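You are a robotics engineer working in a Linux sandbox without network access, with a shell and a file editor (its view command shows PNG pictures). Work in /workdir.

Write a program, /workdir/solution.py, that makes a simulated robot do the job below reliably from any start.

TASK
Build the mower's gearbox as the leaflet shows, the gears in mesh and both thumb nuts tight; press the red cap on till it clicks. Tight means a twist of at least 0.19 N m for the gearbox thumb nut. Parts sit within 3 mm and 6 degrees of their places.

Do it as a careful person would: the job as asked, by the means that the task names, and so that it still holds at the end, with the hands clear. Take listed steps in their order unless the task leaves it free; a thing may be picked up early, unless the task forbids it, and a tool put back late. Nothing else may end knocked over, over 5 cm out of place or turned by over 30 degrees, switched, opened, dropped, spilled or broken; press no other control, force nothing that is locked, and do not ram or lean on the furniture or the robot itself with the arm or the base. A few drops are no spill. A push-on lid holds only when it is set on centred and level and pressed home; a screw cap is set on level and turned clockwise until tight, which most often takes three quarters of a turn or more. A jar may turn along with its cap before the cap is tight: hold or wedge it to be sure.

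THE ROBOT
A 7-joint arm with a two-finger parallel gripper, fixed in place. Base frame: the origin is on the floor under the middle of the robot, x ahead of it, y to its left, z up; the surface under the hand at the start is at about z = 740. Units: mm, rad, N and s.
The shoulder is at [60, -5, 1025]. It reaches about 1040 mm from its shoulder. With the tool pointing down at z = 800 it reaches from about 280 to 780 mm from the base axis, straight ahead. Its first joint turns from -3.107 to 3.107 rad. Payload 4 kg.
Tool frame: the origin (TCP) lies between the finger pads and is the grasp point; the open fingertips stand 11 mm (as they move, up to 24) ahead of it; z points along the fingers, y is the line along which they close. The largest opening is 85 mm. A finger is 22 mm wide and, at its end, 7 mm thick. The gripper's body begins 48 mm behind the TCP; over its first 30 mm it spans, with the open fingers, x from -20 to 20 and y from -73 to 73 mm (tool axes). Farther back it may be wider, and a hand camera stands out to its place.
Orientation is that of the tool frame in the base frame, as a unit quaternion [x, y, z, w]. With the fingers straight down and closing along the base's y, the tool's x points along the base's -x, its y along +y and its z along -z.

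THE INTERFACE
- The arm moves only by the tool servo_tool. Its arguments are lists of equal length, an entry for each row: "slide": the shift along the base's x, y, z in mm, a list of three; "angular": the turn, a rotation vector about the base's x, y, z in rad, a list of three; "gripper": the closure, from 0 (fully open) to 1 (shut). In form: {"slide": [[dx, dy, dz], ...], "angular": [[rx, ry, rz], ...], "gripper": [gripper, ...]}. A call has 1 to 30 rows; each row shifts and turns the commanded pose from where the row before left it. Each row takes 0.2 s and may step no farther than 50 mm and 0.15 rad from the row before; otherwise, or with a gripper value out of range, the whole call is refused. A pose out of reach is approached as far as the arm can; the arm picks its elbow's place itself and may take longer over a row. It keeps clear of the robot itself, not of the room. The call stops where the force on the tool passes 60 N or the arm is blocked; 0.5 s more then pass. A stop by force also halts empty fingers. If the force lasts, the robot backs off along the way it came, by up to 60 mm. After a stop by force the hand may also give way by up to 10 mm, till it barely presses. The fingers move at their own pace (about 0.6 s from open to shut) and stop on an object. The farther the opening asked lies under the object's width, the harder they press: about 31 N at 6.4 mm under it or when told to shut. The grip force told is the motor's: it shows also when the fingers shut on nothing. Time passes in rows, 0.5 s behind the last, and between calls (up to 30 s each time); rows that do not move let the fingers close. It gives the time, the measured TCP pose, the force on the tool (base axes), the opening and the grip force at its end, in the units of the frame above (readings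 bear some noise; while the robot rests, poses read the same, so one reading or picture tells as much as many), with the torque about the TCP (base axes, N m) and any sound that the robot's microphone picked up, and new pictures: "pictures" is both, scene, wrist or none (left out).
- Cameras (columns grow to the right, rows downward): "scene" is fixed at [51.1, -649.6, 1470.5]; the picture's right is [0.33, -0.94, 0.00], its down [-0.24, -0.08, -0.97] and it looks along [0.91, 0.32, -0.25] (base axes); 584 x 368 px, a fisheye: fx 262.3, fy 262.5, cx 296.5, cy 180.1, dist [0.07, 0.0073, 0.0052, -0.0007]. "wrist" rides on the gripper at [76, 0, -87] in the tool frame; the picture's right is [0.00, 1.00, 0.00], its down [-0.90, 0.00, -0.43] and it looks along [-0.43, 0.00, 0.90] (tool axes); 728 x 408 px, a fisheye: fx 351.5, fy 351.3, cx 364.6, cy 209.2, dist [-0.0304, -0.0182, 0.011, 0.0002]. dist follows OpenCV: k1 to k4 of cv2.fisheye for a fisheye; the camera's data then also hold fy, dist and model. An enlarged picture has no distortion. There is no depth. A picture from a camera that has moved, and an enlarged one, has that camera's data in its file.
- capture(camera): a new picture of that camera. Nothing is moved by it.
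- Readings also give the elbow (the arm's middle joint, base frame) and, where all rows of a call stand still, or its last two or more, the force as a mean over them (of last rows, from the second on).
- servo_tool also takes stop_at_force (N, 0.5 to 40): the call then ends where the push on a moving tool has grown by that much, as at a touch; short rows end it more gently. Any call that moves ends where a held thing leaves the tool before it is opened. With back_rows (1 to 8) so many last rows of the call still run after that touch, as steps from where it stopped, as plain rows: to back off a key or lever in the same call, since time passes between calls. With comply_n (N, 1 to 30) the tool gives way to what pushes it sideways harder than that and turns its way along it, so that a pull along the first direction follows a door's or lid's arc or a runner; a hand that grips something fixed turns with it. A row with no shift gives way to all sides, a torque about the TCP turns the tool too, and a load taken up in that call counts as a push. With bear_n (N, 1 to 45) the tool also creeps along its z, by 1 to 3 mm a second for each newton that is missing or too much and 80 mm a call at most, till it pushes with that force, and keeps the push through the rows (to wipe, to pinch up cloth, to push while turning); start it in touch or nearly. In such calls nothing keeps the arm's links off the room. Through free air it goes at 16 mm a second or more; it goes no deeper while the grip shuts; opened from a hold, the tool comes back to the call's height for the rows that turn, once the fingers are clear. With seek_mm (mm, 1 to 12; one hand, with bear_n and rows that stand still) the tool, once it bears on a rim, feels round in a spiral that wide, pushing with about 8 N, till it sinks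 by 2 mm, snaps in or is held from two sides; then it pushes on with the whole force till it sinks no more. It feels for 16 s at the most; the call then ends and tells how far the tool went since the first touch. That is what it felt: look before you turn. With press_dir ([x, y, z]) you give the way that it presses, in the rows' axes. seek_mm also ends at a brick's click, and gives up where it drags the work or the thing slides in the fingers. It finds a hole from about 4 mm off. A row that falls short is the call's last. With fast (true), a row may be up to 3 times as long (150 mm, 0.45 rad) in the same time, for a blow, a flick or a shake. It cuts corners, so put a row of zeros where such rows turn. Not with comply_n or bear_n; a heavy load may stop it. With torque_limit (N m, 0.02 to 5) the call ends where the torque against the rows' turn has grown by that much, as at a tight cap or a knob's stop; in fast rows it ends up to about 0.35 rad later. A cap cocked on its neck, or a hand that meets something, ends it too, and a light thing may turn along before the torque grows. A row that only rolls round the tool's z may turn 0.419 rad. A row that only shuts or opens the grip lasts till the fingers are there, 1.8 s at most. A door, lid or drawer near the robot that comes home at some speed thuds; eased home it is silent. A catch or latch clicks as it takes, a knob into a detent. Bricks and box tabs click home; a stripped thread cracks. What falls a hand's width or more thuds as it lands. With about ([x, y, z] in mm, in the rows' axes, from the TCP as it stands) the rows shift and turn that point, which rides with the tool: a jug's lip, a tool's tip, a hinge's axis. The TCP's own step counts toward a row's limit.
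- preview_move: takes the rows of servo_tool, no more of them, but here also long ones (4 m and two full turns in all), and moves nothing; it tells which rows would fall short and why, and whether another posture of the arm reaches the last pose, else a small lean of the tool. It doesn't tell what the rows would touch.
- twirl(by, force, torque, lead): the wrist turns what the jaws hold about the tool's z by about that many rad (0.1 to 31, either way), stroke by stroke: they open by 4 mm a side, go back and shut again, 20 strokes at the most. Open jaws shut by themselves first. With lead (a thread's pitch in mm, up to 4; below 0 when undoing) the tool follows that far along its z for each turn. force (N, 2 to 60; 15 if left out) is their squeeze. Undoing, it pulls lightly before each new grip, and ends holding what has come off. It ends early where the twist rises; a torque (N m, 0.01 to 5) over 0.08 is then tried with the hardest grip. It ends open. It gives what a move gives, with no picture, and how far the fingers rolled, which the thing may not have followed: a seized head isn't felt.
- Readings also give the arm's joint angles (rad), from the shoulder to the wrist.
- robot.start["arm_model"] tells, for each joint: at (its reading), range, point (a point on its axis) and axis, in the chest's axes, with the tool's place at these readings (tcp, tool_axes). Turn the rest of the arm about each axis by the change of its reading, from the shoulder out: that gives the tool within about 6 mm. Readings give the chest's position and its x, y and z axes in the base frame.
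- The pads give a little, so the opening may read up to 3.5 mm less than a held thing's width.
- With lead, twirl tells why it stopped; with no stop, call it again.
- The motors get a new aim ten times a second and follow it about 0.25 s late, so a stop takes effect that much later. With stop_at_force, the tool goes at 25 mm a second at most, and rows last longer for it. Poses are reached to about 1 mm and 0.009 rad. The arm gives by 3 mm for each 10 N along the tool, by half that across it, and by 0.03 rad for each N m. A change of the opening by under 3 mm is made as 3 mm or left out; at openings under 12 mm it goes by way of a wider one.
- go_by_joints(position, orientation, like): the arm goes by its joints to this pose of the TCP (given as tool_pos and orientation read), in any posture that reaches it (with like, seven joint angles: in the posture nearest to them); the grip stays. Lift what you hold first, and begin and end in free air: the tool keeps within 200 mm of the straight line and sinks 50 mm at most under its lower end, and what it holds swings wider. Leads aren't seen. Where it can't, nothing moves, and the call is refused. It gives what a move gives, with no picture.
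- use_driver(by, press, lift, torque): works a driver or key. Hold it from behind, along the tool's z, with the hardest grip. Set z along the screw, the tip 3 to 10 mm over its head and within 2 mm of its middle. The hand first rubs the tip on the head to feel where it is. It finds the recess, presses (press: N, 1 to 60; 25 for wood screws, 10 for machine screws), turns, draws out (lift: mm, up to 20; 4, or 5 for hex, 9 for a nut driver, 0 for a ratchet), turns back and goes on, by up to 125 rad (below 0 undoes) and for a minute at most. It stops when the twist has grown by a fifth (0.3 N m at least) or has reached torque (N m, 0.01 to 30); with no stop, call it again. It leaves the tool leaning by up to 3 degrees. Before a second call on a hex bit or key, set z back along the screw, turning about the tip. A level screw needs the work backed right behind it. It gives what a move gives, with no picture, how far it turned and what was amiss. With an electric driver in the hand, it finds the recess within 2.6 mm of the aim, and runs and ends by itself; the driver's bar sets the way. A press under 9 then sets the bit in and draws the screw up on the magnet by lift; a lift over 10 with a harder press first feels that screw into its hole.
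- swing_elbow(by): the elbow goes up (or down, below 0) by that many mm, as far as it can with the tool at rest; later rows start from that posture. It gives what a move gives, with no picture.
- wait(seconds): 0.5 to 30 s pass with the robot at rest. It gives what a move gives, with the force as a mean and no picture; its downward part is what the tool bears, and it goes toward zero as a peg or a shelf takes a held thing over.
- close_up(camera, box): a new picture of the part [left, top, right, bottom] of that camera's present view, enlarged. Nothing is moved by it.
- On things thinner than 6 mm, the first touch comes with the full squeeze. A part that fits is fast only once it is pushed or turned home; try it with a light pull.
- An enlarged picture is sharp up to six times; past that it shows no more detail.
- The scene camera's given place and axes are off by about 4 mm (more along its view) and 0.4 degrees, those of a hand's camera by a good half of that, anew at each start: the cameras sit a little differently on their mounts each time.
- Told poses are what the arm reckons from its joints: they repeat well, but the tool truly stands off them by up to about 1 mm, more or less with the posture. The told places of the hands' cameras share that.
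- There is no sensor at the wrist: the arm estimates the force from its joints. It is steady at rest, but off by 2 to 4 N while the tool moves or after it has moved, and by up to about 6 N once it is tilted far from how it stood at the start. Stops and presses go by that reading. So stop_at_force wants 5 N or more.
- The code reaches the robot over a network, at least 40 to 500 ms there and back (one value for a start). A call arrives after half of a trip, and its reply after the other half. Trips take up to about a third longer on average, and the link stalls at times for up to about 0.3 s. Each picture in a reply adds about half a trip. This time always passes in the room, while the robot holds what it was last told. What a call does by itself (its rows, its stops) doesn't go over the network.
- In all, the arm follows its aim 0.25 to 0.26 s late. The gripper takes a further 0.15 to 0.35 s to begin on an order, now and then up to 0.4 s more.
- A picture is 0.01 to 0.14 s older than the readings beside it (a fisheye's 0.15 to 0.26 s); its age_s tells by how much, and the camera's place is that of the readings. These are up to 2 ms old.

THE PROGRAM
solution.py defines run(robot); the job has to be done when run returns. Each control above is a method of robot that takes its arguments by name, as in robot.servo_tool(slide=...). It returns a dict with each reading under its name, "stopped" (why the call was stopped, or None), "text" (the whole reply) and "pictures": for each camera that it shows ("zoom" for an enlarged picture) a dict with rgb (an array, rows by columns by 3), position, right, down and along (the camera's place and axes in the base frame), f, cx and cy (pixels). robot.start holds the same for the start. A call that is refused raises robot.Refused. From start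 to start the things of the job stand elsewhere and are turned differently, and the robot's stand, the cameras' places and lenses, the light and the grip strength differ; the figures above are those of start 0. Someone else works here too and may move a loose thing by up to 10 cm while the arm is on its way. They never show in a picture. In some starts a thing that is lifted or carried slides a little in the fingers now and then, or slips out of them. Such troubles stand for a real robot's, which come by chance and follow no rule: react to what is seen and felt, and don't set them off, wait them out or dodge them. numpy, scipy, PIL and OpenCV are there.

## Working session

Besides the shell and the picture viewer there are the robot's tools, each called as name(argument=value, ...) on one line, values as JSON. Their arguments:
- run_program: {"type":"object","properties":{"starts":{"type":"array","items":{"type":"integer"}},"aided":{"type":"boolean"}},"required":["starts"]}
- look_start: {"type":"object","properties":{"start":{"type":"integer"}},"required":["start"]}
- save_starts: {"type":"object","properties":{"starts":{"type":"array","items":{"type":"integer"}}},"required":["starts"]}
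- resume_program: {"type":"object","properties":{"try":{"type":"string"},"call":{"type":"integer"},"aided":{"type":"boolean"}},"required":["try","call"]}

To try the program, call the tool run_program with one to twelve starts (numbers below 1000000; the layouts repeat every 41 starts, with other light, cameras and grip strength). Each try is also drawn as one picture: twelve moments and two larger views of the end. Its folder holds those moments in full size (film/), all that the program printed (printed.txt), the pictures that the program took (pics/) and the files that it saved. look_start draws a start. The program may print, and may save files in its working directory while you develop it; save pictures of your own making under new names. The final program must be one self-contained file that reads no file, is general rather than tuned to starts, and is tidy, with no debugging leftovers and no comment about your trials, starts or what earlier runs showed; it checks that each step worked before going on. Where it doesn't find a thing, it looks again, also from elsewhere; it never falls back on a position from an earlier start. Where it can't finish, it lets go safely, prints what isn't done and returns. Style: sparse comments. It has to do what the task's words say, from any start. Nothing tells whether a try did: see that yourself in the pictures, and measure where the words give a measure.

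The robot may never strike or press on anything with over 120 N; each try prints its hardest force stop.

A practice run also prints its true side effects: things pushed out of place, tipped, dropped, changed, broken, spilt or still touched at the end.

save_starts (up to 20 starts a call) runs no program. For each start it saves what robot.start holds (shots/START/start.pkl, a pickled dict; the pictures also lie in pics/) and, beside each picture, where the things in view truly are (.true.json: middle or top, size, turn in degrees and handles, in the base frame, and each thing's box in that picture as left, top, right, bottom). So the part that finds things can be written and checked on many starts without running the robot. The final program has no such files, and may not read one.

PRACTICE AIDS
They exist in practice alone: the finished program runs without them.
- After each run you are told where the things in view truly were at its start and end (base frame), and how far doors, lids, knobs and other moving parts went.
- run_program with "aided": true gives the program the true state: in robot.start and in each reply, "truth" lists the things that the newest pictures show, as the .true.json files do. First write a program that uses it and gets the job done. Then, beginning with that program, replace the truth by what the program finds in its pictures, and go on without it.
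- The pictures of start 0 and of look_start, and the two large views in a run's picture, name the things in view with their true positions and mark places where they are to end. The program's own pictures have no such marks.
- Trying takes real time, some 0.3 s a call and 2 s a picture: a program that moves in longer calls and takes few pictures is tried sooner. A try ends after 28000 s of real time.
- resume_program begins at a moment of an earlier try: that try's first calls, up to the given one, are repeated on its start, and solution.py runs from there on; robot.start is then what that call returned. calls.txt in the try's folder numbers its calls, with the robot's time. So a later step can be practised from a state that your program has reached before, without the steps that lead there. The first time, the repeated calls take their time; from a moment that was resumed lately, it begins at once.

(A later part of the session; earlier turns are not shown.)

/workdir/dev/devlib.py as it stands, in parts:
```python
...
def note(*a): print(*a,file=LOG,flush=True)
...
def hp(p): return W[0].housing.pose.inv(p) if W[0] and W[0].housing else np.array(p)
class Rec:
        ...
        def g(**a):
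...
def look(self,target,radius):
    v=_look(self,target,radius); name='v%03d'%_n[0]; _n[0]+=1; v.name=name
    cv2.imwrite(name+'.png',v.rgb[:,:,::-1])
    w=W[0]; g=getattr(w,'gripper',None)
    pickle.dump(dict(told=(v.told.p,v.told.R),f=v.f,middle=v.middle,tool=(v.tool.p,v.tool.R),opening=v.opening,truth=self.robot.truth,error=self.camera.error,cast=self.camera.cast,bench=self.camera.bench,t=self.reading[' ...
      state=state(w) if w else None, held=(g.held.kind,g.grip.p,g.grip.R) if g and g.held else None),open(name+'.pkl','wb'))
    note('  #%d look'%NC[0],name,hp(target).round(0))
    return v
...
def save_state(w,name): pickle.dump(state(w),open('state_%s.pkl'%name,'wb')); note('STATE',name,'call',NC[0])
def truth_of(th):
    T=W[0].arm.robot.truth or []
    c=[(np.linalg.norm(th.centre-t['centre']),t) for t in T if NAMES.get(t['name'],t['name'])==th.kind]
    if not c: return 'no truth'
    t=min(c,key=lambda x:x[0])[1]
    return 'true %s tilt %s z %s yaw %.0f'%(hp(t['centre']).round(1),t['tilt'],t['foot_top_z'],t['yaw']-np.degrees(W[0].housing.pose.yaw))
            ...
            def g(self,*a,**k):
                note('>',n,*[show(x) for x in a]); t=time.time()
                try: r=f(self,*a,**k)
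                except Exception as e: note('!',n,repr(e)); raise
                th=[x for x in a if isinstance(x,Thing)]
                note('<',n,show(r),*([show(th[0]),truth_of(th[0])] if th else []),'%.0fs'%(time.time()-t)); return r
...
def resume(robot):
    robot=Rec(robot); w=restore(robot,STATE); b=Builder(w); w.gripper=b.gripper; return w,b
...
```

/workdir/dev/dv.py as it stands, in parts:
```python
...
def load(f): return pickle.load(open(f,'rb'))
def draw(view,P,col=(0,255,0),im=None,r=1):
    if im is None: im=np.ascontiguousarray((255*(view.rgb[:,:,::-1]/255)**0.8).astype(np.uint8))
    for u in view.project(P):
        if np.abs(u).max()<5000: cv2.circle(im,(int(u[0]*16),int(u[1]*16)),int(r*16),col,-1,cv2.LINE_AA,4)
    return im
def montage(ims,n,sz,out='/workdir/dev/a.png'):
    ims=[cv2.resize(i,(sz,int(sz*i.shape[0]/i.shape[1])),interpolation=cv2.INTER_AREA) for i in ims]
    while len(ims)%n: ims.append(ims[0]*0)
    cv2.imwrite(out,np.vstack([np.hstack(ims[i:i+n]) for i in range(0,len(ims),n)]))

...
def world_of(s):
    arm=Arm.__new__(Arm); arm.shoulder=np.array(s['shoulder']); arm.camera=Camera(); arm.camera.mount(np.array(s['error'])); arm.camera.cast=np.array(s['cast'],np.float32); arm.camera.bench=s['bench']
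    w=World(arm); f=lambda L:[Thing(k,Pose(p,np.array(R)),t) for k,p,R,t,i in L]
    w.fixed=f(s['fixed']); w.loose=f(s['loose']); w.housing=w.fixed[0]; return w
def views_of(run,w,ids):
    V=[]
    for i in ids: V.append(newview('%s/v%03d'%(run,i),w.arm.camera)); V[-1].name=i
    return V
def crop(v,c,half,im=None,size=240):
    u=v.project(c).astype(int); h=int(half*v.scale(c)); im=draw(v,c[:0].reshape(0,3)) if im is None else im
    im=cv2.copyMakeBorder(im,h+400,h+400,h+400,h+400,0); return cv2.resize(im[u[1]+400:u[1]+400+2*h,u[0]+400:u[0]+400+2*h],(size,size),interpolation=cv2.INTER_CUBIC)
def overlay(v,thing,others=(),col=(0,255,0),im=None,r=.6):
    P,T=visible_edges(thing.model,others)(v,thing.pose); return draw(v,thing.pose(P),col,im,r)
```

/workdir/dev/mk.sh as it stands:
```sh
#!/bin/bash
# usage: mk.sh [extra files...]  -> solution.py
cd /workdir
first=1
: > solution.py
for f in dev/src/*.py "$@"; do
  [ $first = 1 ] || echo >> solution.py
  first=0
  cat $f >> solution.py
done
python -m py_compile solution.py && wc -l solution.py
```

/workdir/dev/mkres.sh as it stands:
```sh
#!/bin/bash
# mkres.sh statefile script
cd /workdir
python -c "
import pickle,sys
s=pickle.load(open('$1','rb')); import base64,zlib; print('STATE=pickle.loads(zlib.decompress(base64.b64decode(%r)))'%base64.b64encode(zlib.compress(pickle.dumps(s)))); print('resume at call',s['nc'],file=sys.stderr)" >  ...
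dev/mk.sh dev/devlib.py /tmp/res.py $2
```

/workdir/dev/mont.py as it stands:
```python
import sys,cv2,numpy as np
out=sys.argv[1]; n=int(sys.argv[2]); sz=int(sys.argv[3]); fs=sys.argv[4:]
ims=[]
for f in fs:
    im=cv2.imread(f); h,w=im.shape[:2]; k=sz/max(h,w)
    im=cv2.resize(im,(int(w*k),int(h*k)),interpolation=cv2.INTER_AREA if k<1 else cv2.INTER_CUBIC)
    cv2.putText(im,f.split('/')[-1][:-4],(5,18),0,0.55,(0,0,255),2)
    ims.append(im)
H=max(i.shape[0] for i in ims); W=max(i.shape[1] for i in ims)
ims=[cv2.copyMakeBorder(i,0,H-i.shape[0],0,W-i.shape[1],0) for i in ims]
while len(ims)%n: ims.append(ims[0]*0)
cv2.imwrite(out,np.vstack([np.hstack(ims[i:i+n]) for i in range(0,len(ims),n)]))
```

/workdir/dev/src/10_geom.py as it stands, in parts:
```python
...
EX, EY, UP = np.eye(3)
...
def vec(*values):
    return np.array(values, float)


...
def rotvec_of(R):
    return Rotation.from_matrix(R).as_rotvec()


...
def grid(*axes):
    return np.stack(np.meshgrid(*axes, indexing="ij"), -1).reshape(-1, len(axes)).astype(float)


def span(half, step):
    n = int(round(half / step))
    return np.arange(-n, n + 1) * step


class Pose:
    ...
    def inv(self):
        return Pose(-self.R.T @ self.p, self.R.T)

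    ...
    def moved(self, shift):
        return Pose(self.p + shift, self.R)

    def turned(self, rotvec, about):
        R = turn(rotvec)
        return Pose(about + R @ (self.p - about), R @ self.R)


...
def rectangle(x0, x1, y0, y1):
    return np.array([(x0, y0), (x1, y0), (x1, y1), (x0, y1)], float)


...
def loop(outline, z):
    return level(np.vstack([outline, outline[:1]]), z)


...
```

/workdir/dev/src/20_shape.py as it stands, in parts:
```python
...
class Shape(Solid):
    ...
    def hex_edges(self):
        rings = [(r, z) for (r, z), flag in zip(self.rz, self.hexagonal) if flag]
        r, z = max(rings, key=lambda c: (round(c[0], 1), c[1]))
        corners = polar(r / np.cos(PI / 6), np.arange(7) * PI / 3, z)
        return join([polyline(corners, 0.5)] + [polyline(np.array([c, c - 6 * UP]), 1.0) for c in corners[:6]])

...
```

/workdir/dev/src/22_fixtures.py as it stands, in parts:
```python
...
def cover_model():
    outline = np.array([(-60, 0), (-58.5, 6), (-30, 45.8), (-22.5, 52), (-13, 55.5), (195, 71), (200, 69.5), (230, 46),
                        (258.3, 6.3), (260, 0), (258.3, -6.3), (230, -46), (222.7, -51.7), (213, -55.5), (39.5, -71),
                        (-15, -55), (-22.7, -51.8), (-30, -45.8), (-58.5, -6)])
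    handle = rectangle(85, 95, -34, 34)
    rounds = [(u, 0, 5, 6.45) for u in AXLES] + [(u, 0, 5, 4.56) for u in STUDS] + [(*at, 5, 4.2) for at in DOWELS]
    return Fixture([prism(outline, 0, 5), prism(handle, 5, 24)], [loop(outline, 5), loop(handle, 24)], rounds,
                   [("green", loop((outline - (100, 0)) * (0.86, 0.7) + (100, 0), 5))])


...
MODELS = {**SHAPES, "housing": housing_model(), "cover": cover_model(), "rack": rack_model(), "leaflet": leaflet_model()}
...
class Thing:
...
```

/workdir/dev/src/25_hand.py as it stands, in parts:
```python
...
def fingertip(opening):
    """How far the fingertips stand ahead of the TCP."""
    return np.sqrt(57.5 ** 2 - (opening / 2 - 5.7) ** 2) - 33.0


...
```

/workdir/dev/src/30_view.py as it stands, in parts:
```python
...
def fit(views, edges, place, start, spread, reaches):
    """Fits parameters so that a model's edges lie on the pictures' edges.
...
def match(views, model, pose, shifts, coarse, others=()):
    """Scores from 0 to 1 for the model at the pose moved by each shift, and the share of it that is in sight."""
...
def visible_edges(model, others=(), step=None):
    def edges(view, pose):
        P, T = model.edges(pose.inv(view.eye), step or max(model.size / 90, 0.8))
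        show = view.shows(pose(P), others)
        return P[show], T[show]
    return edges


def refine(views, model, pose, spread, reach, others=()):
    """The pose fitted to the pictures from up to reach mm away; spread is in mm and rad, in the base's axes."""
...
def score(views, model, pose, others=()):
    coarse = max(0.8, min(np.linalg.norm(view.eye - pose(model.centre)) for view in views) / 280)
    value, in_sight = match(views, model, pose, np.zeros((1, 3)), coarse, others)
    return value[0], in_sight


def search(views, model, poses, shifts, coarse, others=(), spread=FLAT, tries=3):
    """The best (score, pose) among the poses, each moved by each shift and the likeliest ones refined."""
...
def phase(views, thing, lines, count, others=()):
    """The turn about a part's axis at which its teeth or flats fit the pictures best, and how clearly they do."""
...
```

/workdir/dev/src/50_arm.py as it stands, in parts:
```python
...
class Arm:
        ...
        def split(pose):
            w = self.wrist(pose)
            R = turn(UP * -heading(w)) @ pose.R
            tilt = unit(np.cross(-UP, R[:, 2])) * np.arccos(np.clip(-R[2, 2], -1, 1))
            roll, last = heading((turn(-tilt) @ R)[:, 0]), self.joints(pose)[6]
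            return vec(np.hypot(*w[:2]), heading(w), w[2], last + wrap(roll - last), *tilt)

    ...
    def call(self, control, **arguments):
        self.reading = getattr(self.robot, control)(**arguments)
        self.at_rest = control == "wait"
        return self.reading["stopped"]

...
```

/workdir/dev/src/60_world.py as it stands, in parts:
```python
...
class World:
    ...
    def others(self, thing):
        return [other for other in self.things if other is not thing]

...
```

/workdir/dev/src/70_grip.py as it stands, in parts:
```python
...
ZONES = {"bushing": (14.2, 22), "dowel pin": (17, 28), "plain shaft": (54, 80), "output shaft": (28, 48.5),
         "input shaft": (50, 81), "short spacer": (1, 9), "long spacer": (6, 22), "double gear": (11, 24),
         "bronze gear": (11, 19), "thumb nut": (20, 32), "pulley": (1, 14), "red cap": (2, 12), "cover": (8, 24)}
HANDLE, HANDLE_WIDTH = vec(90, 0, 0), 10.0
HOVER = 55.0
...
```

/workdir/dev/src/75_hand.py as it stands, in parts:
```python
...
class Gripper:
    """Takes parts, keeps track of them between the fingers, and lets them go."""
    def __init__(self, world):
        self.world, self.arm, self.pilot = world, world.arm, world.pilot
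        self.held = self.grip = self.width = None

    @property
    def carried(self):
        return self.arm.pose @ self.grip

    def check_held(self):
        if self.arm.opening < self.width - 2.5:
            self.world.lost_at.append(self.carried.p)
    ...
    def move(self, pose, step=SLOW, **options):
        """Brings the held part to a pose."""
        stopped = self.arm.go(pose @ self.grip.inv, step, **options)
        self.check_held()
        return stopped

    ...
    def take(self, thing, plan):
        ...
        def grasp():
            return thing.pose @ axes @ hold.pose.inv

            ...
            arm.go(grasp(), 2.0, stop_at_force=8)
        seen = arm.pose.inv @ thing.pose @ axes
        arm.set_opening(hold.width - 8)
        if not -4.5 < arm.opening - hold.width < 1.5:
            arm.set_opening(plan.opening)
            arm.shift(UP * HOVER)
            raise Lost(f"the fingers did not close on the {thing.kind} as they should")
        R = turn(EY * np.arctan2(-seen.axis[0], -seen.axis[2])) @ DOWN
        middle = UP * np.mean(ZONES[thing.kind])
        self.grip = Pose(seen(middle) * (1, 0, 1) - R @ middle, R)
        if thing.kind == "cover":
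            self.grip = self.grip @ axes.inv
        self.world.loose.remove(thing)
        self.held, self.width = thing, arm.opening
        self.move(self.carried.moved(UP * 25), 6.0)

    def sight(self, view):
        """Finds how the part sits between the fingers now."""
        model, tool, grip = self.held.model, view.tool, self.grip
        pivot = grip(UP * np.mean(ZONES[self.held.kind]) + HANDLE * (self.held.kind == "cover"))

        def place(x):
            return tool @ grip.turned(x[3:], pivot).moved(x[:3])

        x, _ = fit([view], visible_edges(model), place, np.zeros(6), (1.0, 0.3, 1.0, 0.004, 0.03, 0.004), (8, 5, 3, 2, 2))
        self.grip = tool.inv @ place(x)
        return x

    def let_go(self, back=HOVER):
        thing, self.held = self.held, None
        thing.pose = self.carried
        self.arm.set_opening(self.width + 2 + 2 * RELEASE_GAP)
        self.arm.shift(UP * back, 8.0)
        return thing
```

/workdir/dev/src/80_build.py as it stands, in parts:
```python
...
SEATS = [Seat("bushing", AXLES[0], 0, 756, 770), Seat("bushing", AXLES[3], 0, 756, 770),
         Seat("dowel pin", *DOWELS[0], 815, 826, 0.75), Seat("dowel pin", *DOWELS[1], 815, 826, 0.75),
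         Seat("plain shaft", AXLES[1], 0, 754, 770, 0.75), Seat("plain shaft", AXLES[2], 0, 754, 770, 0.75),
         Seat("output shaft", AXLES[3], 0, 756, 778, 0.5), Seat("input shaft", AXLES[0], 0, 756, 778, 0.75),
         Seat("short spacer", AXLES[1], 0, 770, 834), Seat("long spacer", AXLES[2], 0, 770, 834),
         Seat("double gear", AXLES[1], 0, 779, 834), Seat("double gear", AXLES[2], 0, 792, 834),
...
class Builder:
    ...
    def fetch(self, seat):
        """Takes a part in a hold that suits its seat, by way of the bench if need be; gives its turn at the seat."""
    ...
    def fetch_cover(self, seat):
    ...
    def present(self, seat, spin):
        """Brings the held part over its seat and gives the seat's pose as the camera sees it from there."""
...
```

```bash
cd /workdir; grep -v '^  #' runs/016_start24/log.txt | grep -v '^> \|gather\|STATE\|< let_go\|< fetch\|< present\|locate' | cut -c1-200
```

```text
===== 10 double gear
  mate 26.874999999999996 0.3415955309872201 true [ -1.2   0.4 810. ] tilt 0 z [756.0, 864.0] yaw 85
< inspect v069 <double gear [-238.5  -74.2  752. ] tilt 0 trust 0.71> true [-239.1  -74.   752. ] tilt 0 z [740.0, 764.0] yaw 68 3s
< take None <double gear [-238.4  -73.8  751.9] tilt 0 trust 0.71> true [-239.1  -74.   752. ] tilt 0 z [740.0, 764.0] yaw 68 8s
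< sight [ 0.65  0.1   0.28 -0.   -0.   -0.  ] 0s
< sight_housing [[ 0.21 -0.09  0.12 -0.  ] 0.74] 0s
  wheel 1.117870310634757 0.33912503394282945 true [ 60.8   0.4 862. ] tilt 1 z [849.0, 874.0] yaw -31
  @ near  part-seat [-1.1  -0.19 58.53] z 837.5 rot [ 0.14 -0.13  0.1 ]
  @ in stopped in row 3: th part-seat [-0.2   0.21 -0.27] z 778.7 rot [ 0.14 -0.13  0.1 ]
  @ push stopped in row 9: th part-seat [-0.2   0.21 -0.27] z 778.7 rot [ 0.14 -0.13  0.1 ]
  seated true [ 59.8  -0.6 791. ] tilt 0 z [779.0, 803.0] yaw -37 score 0.35 [ 60.3   -0.34 777.91]
===== 11 double gear
  mate 22.946428571428577 0.3837121953695297 true [ 59.8  -0.6 791. ] tilt 0 z [779.0, 803.0] yaw -37
< inspect v075 <double gear [-309.6  127.5  752. ] tilt 0 trust 0.76> true [-310.3  127.9  752. ] tilt 0 z [740.0, 764.0] yaw 150 3s
< take None <double gear [-309.8  127.5  751.8] tilt 0 trust 0.76> true [-310.3  127.9  752. ] tilt 0 z [740.0, 764.0] yaw 150 7s
< sight [ 0.94  0.1   0.6  -0.   -0.   -0.  ] 0s
< sight_housing [[-0.01 -0.24 -0.01 -0.  ] 0.84] 0s
  wheel 8.753580137987523 0.3099256642393228 true [119.8  -0.5 861. ] tilt 0 z [849.0, 873.0] yaw 15
  @ near  part-seat [ 0.13  0.25 45.77] z 837.8 rot [ 0.06  0.17 -0.37]
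  @ in stopped in row 26: t part-seat [ 0.68  0.4  -0.23] z 791.8 rot [-0.01 -0.56  0.11]
  @ push stopped in row 9: th part-seat [ 0.38  0.5  -0.33] z 791.7 rot [-0.02 -0.4   0.11]
  seated true [118.8   0.5 804. ] tilt 0 z [792.0, 816.0] yaw 16 score 0.47 [120.26   0.1  791.31]
===== 12 bronze gear
  mate 16.237244897959183 0.44411916188017186 true [118.8   0.5 804. ] tilt 0 z [792.0, 816.0] yaw 16
  hex 57.5 0.38023790101987637 true [179.8   0.6 796. ] tilt 0 z [756.0, 836.0] yaw -33
< inspect v082 <bronze gear [ 336.6 -213.9  749.5] tilt 0 trust 0.85> true [ 335.1 -213.2  749. ] tilt 0 z [740.0, 759.0] yaw 87 2s
< take None <bronze gear [ 336.9 -214.1  749.4] tilt 0 trust 0.85> true [ 335.1 -213.2  749. ] tilt 0 z [740.0, 759.0] yaw 87 8s
< sight [ 0.76  0.17  0.33 -0.   -0.   -0.  ] 0s
< sight_housing [[ 0.2  -0.19 -0.03  0.  ] 0.83] 0s
  wheel 2.4310086718813677 0.34641767570671167 true [180.8  -0.4 860. ] tilt 0 z [851.0, 870.0] yaw -3
  bore 37.25243724330993 0.04334015924181869
  @ near  part-seat [-0.62 -0.8  35.36] z 839.9 rot [-0.11  0.09  0.19]
  @ hex  part-seat [ 1.26  0.24 15.86] z 820.4 rot [ 0.1  -0.2  -0.13]
  @ turn  part-seat [ 0.43  0.48 15.56] z 820.1 rot [ 0.17 -0.1  -0.25]
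  @ in stopped in row 5: th part-seat [ 0.35  0.36 15.46] z 820.0 rot [-0.02  0.03  0.  ]
  @ push  part-seat [-0.37  0.24  7.46] z 812.0 rot [0.11 0.22 0.  ]
  seated true [178.8   0.6 814. ] tilt 0 z [805.0, 824.0] yaw 19 score 0.65 [179.96  -0.03 805.46]
===== 13 long spacer
< inspect v087 <long spacer [-115.9 -167.4  751. ] tilt 0 trust 0.82> true [-115.9 -166.8  751. ] tilt 0 z [740.0, 762.0] yaw -73 3s
< take None <long spacer [-115.8 -167.4  751.4] tilt 0 trust 0.82> true [-115.9 -166.8  751. ] tilt 0 z [740.0, 762.0] yaw -73 7s
< sight [ 0.98  0.44  0.31 -0.    0.    0.  ] 0s
< sight_housing [[ 0.05 -0.22 -0.05 -0.  ] 0.89] 0s
  @ near  part-seat [-0.22  0.3  34.29] z 837.3 rot [-0.09 -0.23 -0.03]
  @ in  part-seat [ 0.1  0.5 -0.6] z 802.4 rot [-0.09  0.09  0.  ]
  @ push stopped in row 9: th part-seat [ 0.78 -0.1  -0.51] z 802.5 rot [-0.09 -0.23 -0.03]
  seated true [ 59.8  -0.6 814. ] tilt 0 z [803.0, 825.0] yaw 181 score 0.56 [ 60.28  -0.73 802.62]
===== 14 short spacer
< inspect v092 <short spacer [-350.6 -113.7  744.5] tilt 0 trust 0.80> true [-351.  -113.1  744. ] tilt 0 z [740.0, 749.0] yaw -40 4s
< take None <short spacer [-350.6 -113.2  744.8] tilt 0 trust 0.80> true [-351.  -113.1  744. ] tilt 0 z [740.0, 749.0] yaw -40 6s
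< sight [ 0.65  0.21  0.24  0.   -0.    0.  ] 0s
< sight_housing [[-0.17 -0.07 -0.03  0.  ] 0.87] 0s
  @ near  part-seat [-0.43 -0.26 22.37] z 838.4 rot [0.15 0.17 0.05]
  @ in stopped in row 15: t part-seat [ 0.12 -0.08  0.27] z 816.3 rot [0.11 0.06 0.05]
  @ push stopped in row 9: th part-seat [ 0.62 -0.48  0.27] z 816.3 rot [0.11 0.06 0.05]
  seated true [118.8   0.5 820. ] tilt 0 z [816.0, 825.0] yaw -84 score 0.46 [120.36  -0.26 816.15]
===== 15 cover
< inspect v097 <cover [ 100.8 -170.4  752. ] tilt 0 trust 0.76> true [  99.1 -169.5  752. ] tilt 0 z [740.0, 764.0] yaw 0 3s
! take Lost('the fingers did not close on the cover as they should')
! fetch_cover Lost('the fingers did not close on the cover as they should')
```

```bash
cd /workdir; sed 's/ | joints allow.*//; s/joints allow.*//' runs/016_start24/log.txt > /tmp/l.txt; tail -14 /tmp/l.txt | cut -c1-230; grep -A14 'bore' /tmp/l.txt | cut -c1-230;  python dev/mont.py dev/a.png 3 480 runs/016_start24/v08{1,2,3,4,5}.png runs/016_start24/v099.png
```

```text
  #482 look v098 [ 101. -170.  752.]
> locate <cover [ 100.8 -170.4  752. ] tilt 0 trust 0.76> [v098] [8.   8.   0.02 0.   0.   0.3 ]
< locate None <cover [ 100.1 -170.4  752. ] tilt 0 trust 0.76> true [  99.1 -169.5  752. ] tilt 0 z [740.0, 764.0] yaw 0 0s
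  #483 t881 1 rows [-0.2  0.8 -8.6] [-0.1 -0.   0.2] g0.65  -> [  90.2 -168.7  822. ] F [-1.0, -0.2, 1.3] T [-0.06, -0.06, 0.07] w 30.4 0.1 
  #484 t884 10 rows [  0.    0.1 -46.6] [-0.1 -0.2  0.2] g0.65 {'stop_at_force': 8} -> [  90.4 -168.9  774.7] F [-0.4, -0.4, 2.4] T [0.04, -0.03, 0.04] w 30.4 0.1 
  #485 t885 wait {'seconds': 0.5} -> [  90.5 -168.9  774.7] F [-0.6, -0.1, 2.3] T [-0.01, -0.13, 0.05] w 30.4 0.0 mean force: [-0.61, -0.18, 2.27]
  #486 look v099 [ 100. -170.  752.]
> locate <cover [ 100.1 -170.4  752. ] tilt 0 trust 0.76> [v099] [8.   8.   0.02 0.   0.   0.3 ]
< locate None <cover [ 100.5 -170.5  752. ] tilt 0 trust 0.76> true [  99.1 -169.5  752. ] tilt 0 z [740.0, 764.0] yaw 0 0s
  #487 t887 3 rows [0. 0. 0.] [0. 0. 0.] g0.98  -> [  90.6 -169.   774.7] F [-1.4, 0.5, 0.7] T [-0.27, -0.19, 0.09] w 12.0 35.5 mean force: [-0.7, 0.83, 1.84]
  #488 t888 3 rows [0. 0. 0.] [0. 0. 0.] g0.65  -> [  90.6 -169.   774.7] F [-0.7, 0.2, 0.6] T [-0.17, 0.05, 0.06] w 29.6 0.1 mean force: [-0.79, 0.29, 0.62]
  #489 t890 5 rows [ 0.  0. 55.] [0. 0. 0.] g0.65  -> [  90.5 -169.2  830. ] F [-1.0, 0.0, -0.4] T [-0.18, -0.11, -0.01] w 29.6 0.0 
! take Lost('the fingers did not close on the cover as they should')
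! fetch_cover Lost('the fingers did not close on the cover as they should')
  bore 37.25243724330993 0.04334015924181869
  #415 t757 3 rows [ -0.    0.4 -10.7] [ 0.1  0.1 20.2] g0.74 {'stop_at_force': 10} -> [180.3  -0.4 876.2] F [0.2, 0.3, -4.4] T [-0.16, 0.23, 0.02] w 29.6 42.0 
  @ near  part-seat [-0.62 -0.8  35.36] z 839.9 rot [-0.11  0.09  0.19]
  #416 t760 11 rows [  0.6   0.7 -21.9] [ 0.1 -0.1 -0.2] g0.74 {'stop_at_force': 10} -> [179.4   1.3 856.7] F [-2.0, -0.3, 2.4] T [-0.06, -0.03, 0.07] w 29.6 41.9 
  @ hex  part-seat [ 1.26  0.24 15.86] z 820.4 rot [ 0.1  -0.2  -0.13]
  #417 t761 2 rows [-1.2 -0.2 -2.4] [-0.1  0.2  2.6] g0.74 {'stop_at_force': 10} -> [179.2   0.5 856.4] F [-1.8, 1.7, 6.5] T [-0.09, -0.03, 0.0] w 29.6 41.0 
  @ turn  part-seat [ 0.43  0.48 15.56] z 820.1 rot [ 0.17 -0.1  -0.25]
  #418 t763 11 rows [ -0.4  -0.4 -21.6] [-0.2  0.1  0.3] g0.74 {'stop_at_force': 12} -> [179.2   0.5 856.3] F [-0.8, 0.5, -1.0] T [-0.04, 0.13, 0.01] w 29.6 41.7 
  @ in stopped in row 5: th part-seat [ 0.35  0.36 15.46] z 820.0 rot [-0.02  0.03  0.  ]
  #419 t765 9 rows [ 0.  0. -8.] [-0.  0.  0.] g0.74 {'stop_at_force': 15} -> [179.4  -0.1 848.3] F [-0.9, 1.4, -2.5] T [-0.26, -0.23, -0.03] w 29.6 41.3 
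  @ push  part-seat [-0.37  0.24  7.46] z 812.0 rot [0.11 0.22 0.  ]
> let_go 70
  #420 t766 3 rows [0. 0. 0.] [0. 0. 0.] g0.55  -> [179.4  -0.1 848.2] F [-1.1, 0.5, 1.2] T [-0.15, -0.11, -0.03] w 39.2 0.0 mean force: [-1.1, 0.68, 0.28]
  #421 t769 9 rows [ 0.  0. 70.] [0. 0. 0.] g0.55  -> [178.9  -0.1 918.6] F [-0.8, 0.5, -0.1] T [-0.16, -0.04, 0.06] w 39.2 0.1 
< let_go <bronze gear [180.   -0.1 821.5] tilt 0 trust 0.85> 1s
```

View /workdir/dev/a.png

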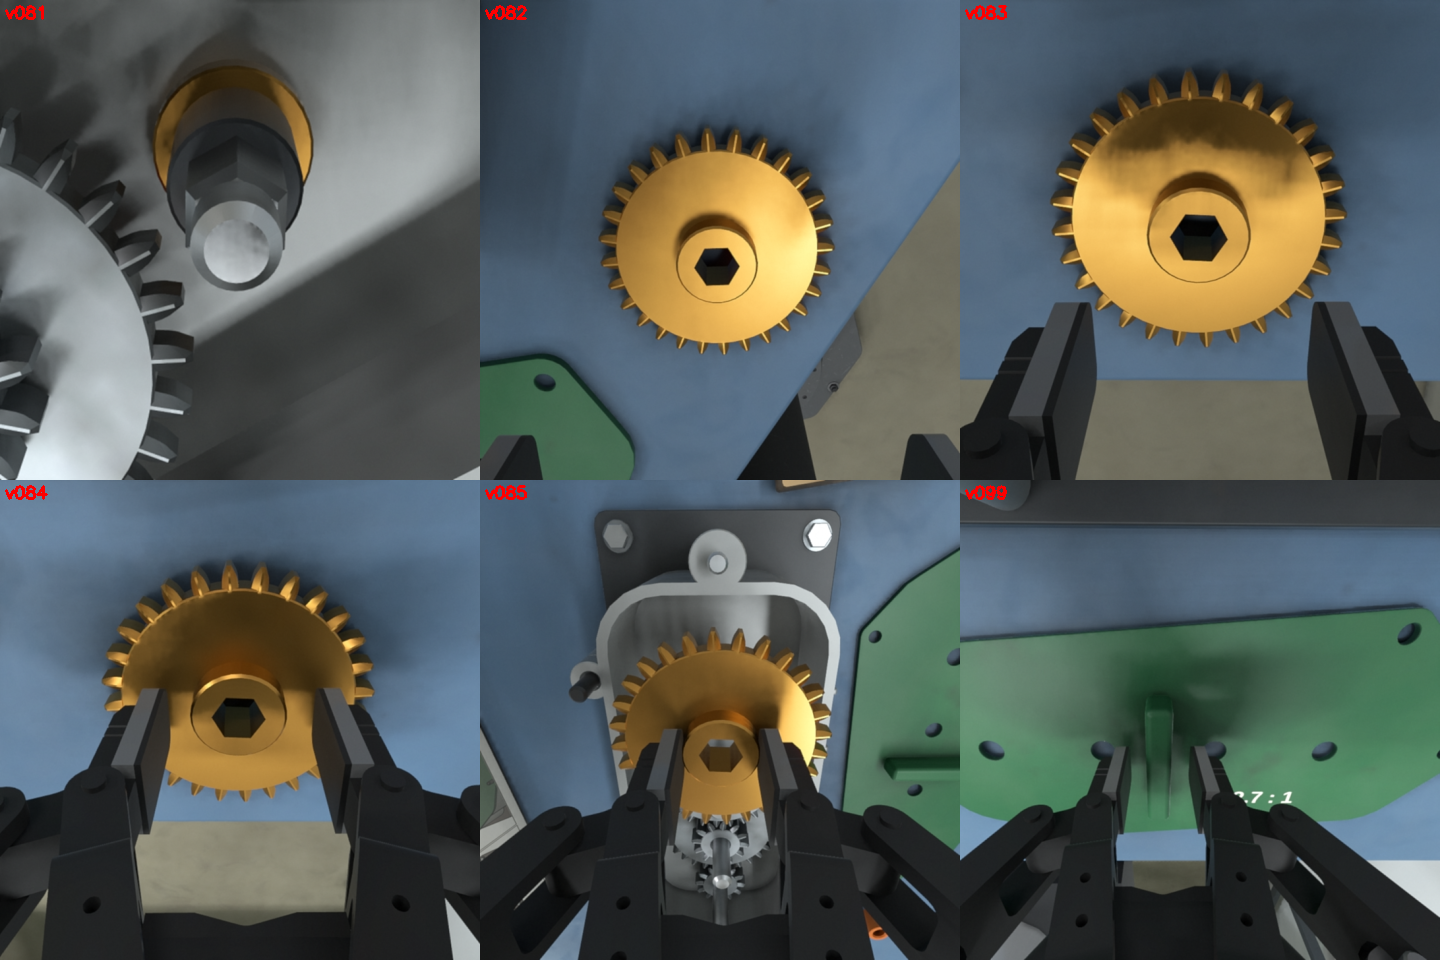

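```bash
cd /workdir; cat > dev/s5.py <<'E'
exec(open('/workdir/dev/dv.py').read())
import re
ims=[]
for run in ('runs/015_start24','runs/016_start24'):
    L=open(run+'/log.txt').read().split('===== ')[1:]
    for sec in L:
        m=re.search(r'look v(\d+)[^\n]*\n> sight',sec)
        if not m: continue
        i=int(m.group(1)); d=load(run+'/v%03d.pkl'%i); w=world_of(d['state']); vh,vg,v=views_of(run,w,[i-2,i-1,i])
        kind,p,R=d['held']; grip=Pose(p,R); M=MODELS[kind]
        res=np.array(re.search(r'@ push.*part-seat \[([^\]]*)\]',sec).group(1).split(),float)@v.tool.R
        out=[]
        for u,tool in ((vh,vg.tool),(vg,vg.tool),(v,v.tool)):
            pivot=grip(M.centre)
            place=lambda x: tool@grip.turned(x[3:],pivot).moved(x[:3])
            x,s=fit([u],visible_edges(M),place,np.zeros(6),(3,1,3,.004,.004,.004),(8,5,3,2,2)); out.append(x[:3])
        print('%-14s'%kind,'hover',out[0],'grasp',out[1],'held',out[2],'resid(tool)',res)
        if kind in('bronze gear','long spacer','dowel pin') and len(ims)<3:
            th=Thing(kind,place(x)); ims.append(crop(v,th.centre,M.size*.55,overlay(v,th),480))
        if kind=='bronze gear':
            th=Thing(kind,place(x)); print(phase([v],th,M.hex_edges(),6))
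montage(ims,3,480)
E
python dev/s5.py
```

```text
bushing        hover [ 0.16  0.51 -0.73] grasp [ 0.52  0.6  -0.66] held [ 0.63 -1.   -0.68] resid(tool) [-0.71  0.56  0.43]
bushing        hover [0.2  0.93 0.54] grasp [0.53 1.17 0.59] held [0.9  1.16 0.07] resid(tool) [-0.44 -0.77  0.57]
dowel pin      hover [-1.97  0.2   2.  ] grasp [-2.37  0.3   1.77] held [-0.12  0.78  0.41] resid(tool) [-0.13 -0.45 -2.85]
dowel pin      hover [-0.3  -0.32  0.7 ] grasp [-0.49 -0.65  0.68] held [ 0.69 -0.24 -0.12] resid(tool) [-0.47 -1.11 -2.19]
plain shaft    hover [ 0.19  0.33 -0.5 ] grasp [ 0.23  0.25 -0.18] held [ 2.03  0.61 -0.14] resid(tool) [-0.03 -0.04 -4.14]
plain shaft    hover [-1.67  0.3   0.74] grasp [-1.71  0.22  1.14] held [0.4  0.61 0.26] resid(tool) [ 0.04 -0.3  -3.82]
output shaft   hover [-0.13 -0.28  0.2 ] grasp [-0.37 -0.46  0.43] held [0.89 0.9  0.23] resid(tool) [ 0.11 -0.5   0.28]
input shaft    hover [-1.47 -0.95  1.92] grasp [-0.57 -1.05  0.17] held [ 1.09  0.48 -0.03] resid(tool) [-0.06 -0.22 -0.34]
short spacer   hover [-0.96  0.44  0.34] grasp [-0.94  0.47  0.68] held [ 0.32  1.21 -0.03] resid(tool) [ 0.58 -1.07 -0.42]
long spacer    hover [ 0.19  0.14 -0.48] grasp [-0.    0.05  0.03] held [0.64 0.7  0.64] resid(tool) [ 0.48 -0.92  0.07]
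double gear    hover [-0.7   0.24  1.1 ] grasp [ 0.04  0.5  -0.09] held [0.1  1.02 0.9 ] resid(tool) [-0.25  0.14  0.27]
double gear    hover [-1.    0.09  1.21] grasp [-0.71 -0.07  1.52] held [1.54 1.   0.32] resid(tool) [-0.5  -0.38  0.33]
bronze gear    hover [-0.05  0.14  0.12] grasp [-0.1  -0.26  0.12] held [1.72 0.85 0.53] resid(tool) [-0.21  0.36 -7.46]
(np.float64(0.47996554429844057), np.float64(0.3848965825408321))
long spacer    hover [ 0.01 -0.09 -0.05] grasp [ 0.03  0.   -0.02] held [ 1.36  1.04 -0.18] resid(tool) [ 0.19 -0.78  0.49]
short spacer   hover [ 0.26  0.57 -0.71] grasp [ 0.27  0.64 -0.35] held [0.92 1.11 0.07] resid(tool) [ 0.78 -0.1  -0.27]
```

View /workdir/dev/a.png

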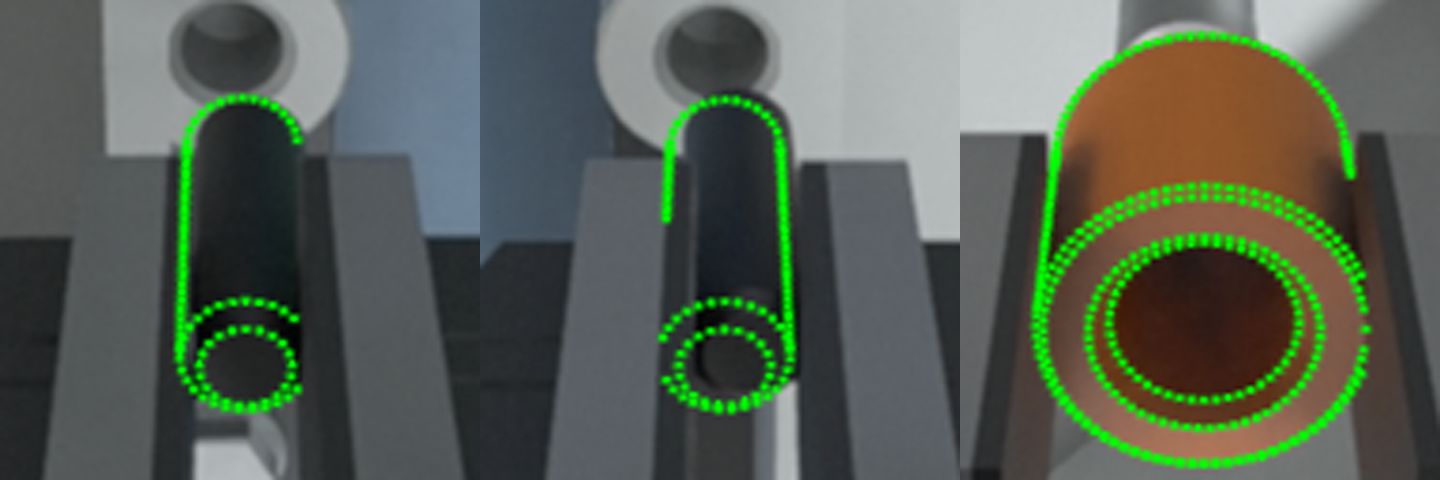

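```bash
cd /workdir; python - <<'E'
p='dev/src/70_grip.py'; s=open(p).read()
s=s.replace("vec(90, 0, 0), 10.0","vec(90, 0, 0), 12.0")
open(p,'w').write(s)
p='dev/src/22_fixtures.py'; s=open(p).read()
s=s.replace("handle = rectangle(85, 95, -34, 34)","handle = rectangle(84, 96, -35, 35)").replace("loop(handle, 24)]","loop(rectangle(85, 95, -34, 34), 24)]")
open(p,'w').write(s)
p='dev/src/75_hand.py'; s=open(p).read()
s=s.replace('''        self.held = self.grip = self.width = None
''','''        self.held = self.grip = self.width = None
        self.middles = []

    @property
    def middle(self):
        """Where the camera sees the middle between the fingers, in the tool's axes."""
        return EY * np.median(self.middles or [0.0])
''')
s=s.replace("return thing.pose @ axes @ hold.pose.inv","return thing.pose @ axes @ hold.pose.moved(self.middle).inv")
s=s.replace('''        middle = UP * np.mean(ZONES[thing.kind])
        self.grip = Pose(seen(middle) * (1, 0, 1) - R @ middle, R)''','''        zone = UP * np.mean(ZONES[thing.kind])
        self.grip = Pose(seen(zone) * (1, 0, 1) + self.middle - R @ zone, R)''')
a=s.index("    def sight("); b=s.index("    def let_go")
s=s[:a]+'''    def sight(self, view):
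        """Finds how the part sits between the fingers now; it may have slid down or swung."""
        model, tool, grip = self.held.model, view.tool, self.grip
        pivot = grip(UP * np.mean(ZONES[self.held.kind]) + HANDLE * (self.held.kind == "cover"))
        sideways = 0.5 if self.middles else 2.0
        steps = grid(span(1, 0.5), span(sideways, 0.5), np.arange(-1, 14, 0.5))
        shifts = steps[:, :2] @ tool.R[:, :2].T - steps[:, 2:] * UP
        unlikely = 0.04 * abs(steps[:, 0]) + 0.01 * abs(steps[:, 2])
        options = []
        for swing in (0, 0.04, -0.04, 0.09, -0.09, 0.16, -0.16, 0.25, -0.25):
            values = match([view], model, tool @ grip.turned(EY * swing, pivot), shifts, 1.0)[0] - unlikely - 0.3 * abs(swing)
            options.append((values.max(), swing, shifts[values.argmax()] @ tool.R))
        _, swing, shift = max(options, key=lambda option: option[0])

        def place(x):
            return tool @ grip.turned(x[3:], pivot).moved(x[:3])

        x, _ = fit([view], visible_edges(model), place, np.r_[shift, EY * swing], (0.7, 0.5, 0.7, 0.004, 0.02, 0.004), (4, 3, 2, 2))
        self.grip = tool.inv @ place(x)
        self.middles.append(pivot[1] + x[1])
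        return x, score([view], model, place(x))[0]

'''+s[b:]
open(p,'w').write(s)
E
cat > dev/s5.py <<'E'
exec(open('/workdir/dev/dv.py').read())
import re
ims=[]; mid=[]
for run in ('runs/015_start24','runs/016_start24'):
    L=open(run+'/log.txt').read().split('===== ')[1:]
    for sec in L:
        m=re.search(r'look v(\d+)[^\n]*\n> sight',sec)
        if not m: continue
        i=int(m.group(1)); d=load(run+'/v%03d.pkl'%i); w=world_of(d['state']); vh,vg,v=views_of(run,w,[i-2,i-1,i])
        kind,p,R=d['held']; g=Gripper(w); g.middles=mid; g.grip=Pose(p,R).moved(g.middle); g.held=Thing(kind,None); t=time.time()
        print('%-14s'%kind,*g.sight(v),'%.2f %.1fs'%(mid[-1],time.time()-t))
E
python dev/s5.py
cat > dev/p4.py <<'E'
def run(robot):
    w,b=resume(robot); g=b.gripper; arm=w.arm; D=np.degrees; g.middles=[1.0]
    for k,seat in list(enumerate(SEATS))[15:17]:
        note('=====',k,seat.kind)
        spin=b.fetch(seat) if seat.kind!='cover' else b.fetch_cover(seat)
        pose,v=b.present(seat,spin)
        at=lambda z: pose.moved(UP*(z-pose.p[2]))
        def st(tag,s): note('  @',tag,(s or '')[:20],'part-seat',(g.carried.p-pose.p).round(2),'z %.1f'%g.carried.p[2],'rot',D(rotvec_of(g.carried.R@pose.R.T)))
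        st('near',g.move(at(seat.mouth+4),5.0,stop_at_force=10))
        if seat.kind=='cover':
            st('near',g.move(at(847),2.0,stop_at_force=10))
            st('near',g.move(at(846),2.0,stop_at_force=10))
            st('in',g.move(pose.moved(-6*UP),2.0,stop_at_force=12))
            st('push',g.move(g.carried.moved(-8*UP),1.0,stop_at_force=15))
            th=g.let_go(70); th.pose=pose; w.fixed.append(th)
            v=arm.look(th.centre,60 if k<15 else 150)
            note('  seated',truth_of(th),'score %.2f'%score([v],th.model,th.pose,w.others(th))[0],hp(refine([v],th.model,th.pose,vec(.3,.3,4,.01,.01,.01),3,w.others(th)).p))
        else:
            st('in',g.move(pose.moved(-2*UP),1.0,stop_at_force=6))
            arm.look(g.carried.p,30)
        save_state(w,'%02d'%(k+1))
    for i in range(3):
        arm.call('twirl',by=12,force=20,torque=0.3,lead=1.25); note(arm.reading['text'][-400:])
        arm.look(g.carried.p,30); note(truth_of(g.held))
E
dev/mkres.sh runs/016_start24/state_15.pkl dev/p4.py
```

```text
bushing        [ 0.4  -1.01 -0.27 -0.   -0.02 -0.  ] 0.6852880053357584 -1.01 0.3s
bushing        [ 0.14  0.77  1.09 -0.   -0.    0.  ] 0.470927316144096 -0.24 0.2s
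dowel pin      [ 0.23  0.82 -0.89 -0.   -0.    0.  ] 0.37230139633870046 0.19 0.1s
dowel pin      [ 0.01  0.8   2.51 -0.    0.    0.  ] 0.3307064596408076 0.56 0.1s
plain shaft    [ 0.94  0.53  1.39 -0.    0.01  0.  ] 0.8979299281417413 0.50 0.1s
plain shaft    [ 0.34  0.46  1.59  0.    0.   -0.  ] 0.9157569355791622 0.66 0.1s
output shaft   [ 0.85  0.55  0.35  0.   -0.   -0.  ] 0.5824173592136923 0.90 0.1s
input shaft    [ 0.07 -0.17  7.01  0.   -0.08  0.  ] 0.3969277068970388 0.33 0.1s
short spacer   [ 0.19  0.8   0.15 -0.   -0.01 -0.  ] 0.5632515221146785 1.21 0.1s
long spacer    [ 0.29  0.21  1.18 -0.   -0.01 -0.  ] 0.65076969787948 0.71 0.1s
double gear    [-0.25  0.48  1.34 -0.   -0.   -0.  ] 0.7217668856805288 1.01 0.1s
double gear    [ 0.41  0.58  1.53  0.   -0.    0.  ] 0.6244277786713841 1.14 0.1s
bronze gear    [ 1.19  0.27  1.45 -0.   -0.01 -0.  ] 0.5841549645494085 0.88 0.2s
long spacer    [ 0.6   0.44  0.77 -0.   -0.01  0.  ] 0.7312394225982132 1.10 0.1s
short spacer   [ 0.12  0.45  1.28 -0.   -0.04 -0.  ] 0.5893156373957041 1.13 0.1s
1867 solution.pyresume at call 473
```

```bash
cd /workdir; cat > /tmp/t.py <<'E'
exec(open('/workdir/dev/dv.py').read())
for i in list(range(18,36)):
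    d=load('runs/015_start24/v%03d.pkl'%i); r=Pose(*d['tool']).inv@Pose(*d['told']); print(i,r.p,np.degrees(rotvec_of(r.R)),d['f'],d['middle'])
E
python /tmp/t.py; python - <<'E'
exec(open('/workdir/dev/dv.py').read())
ims=[]
for i in (20,21,25,26):
    d=load('/workdir/runs/015_start24/v%03d.pkl'%i); w=world_of(d['state']); v=views_of('/workdir/runs/015_start24',w,[i])[0]
    c=v.tool((0,0,20)); P=v.tool(grid((-11,11),(-d['opening']/2,d['opening']/2,d['opening']/2+7,-d['opening']/2-7),fingertip(d['opening'])-np.arange(0,38,2)))
    ims.append(crop(v,c,34,draw(v,P,r=.7),480))
montage(ims,4,480)
E
```

```text
18 [ 75.14   0.6  -88.01] [-20.04 -20.1   88.52] 779.3 [359.6 558.3]
19 [ 74.95   0.42 -88.3 ] [-19.98 -19.94  88.58] 1667.8 [364.3 446.2]
20 [ 75.38   0.57 -87.75] [-20.15 -19.95  88.53] 1190.3 [360.4 228. ]
21 [ 75.62  -0.84 -88.17] [-19.97 -20.14  88.48] 531.4 [364.1 371.9]
22 [ 75.73  -0.97 -87.97] [-20.01 -20.03  88.46] 1150.8 [370.  469.8]
23 [ 74.85  -0.15 -88.15] [-20.   -20.    88.52] 779.3 [365.8 558. ]
24 [ 75.12   0.5  -87.85] [-20.04 -19.91  88.55] 1664.4 [362.  410.7]
25 [ 75.22   0.5  -88.05] [-20.03 -19.88  88.54] 1167.2 [350.3 178.2]
26 [ 75.9    1.09 -88.08] [-19.99 -19.95  88.53] 519.1 [362.8 341.8]
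27 [ 75.89   0.55 -87.64] [-19.99 -19.94  88.45] 1145.1 [358.5 439.3]
28 [ 75.87   0.79 -88.33] [-20.   -19.88  88.54] 777.8 [362.7 559.4]
29 [ 77.28  -0.77 -87.71] [-19.96 -20.06  88.46] 1810.5 [359.  408.4]
30 [ 76.7   -0.61 -88.12] [-19.97 -20.11  88.45] 1294.2 [360.1 160.9]
31 [ 76.65   0.8  -87.98] [-19.91 -19.88  88.46] 535.7 [364.1 355.5]
32 [ 76.66   1.15 -88.06] [-19.88 -19.93  88.45] 1161.4 [364.1 453.4]
33 [ 76.3    1.   -88.05] [-19.97 -19.97  88.55] 782.7 [364.3 559.8]
34 [ 75.3    0.55 -88.1 ] [-20.03 -20.07  88.4 ] 1808.5 [369.9 405.9]
35 [ 75.18   0.45 -87.85] [-20.   -19.99  88.43] 1288.1 [366.5 167.9]
```

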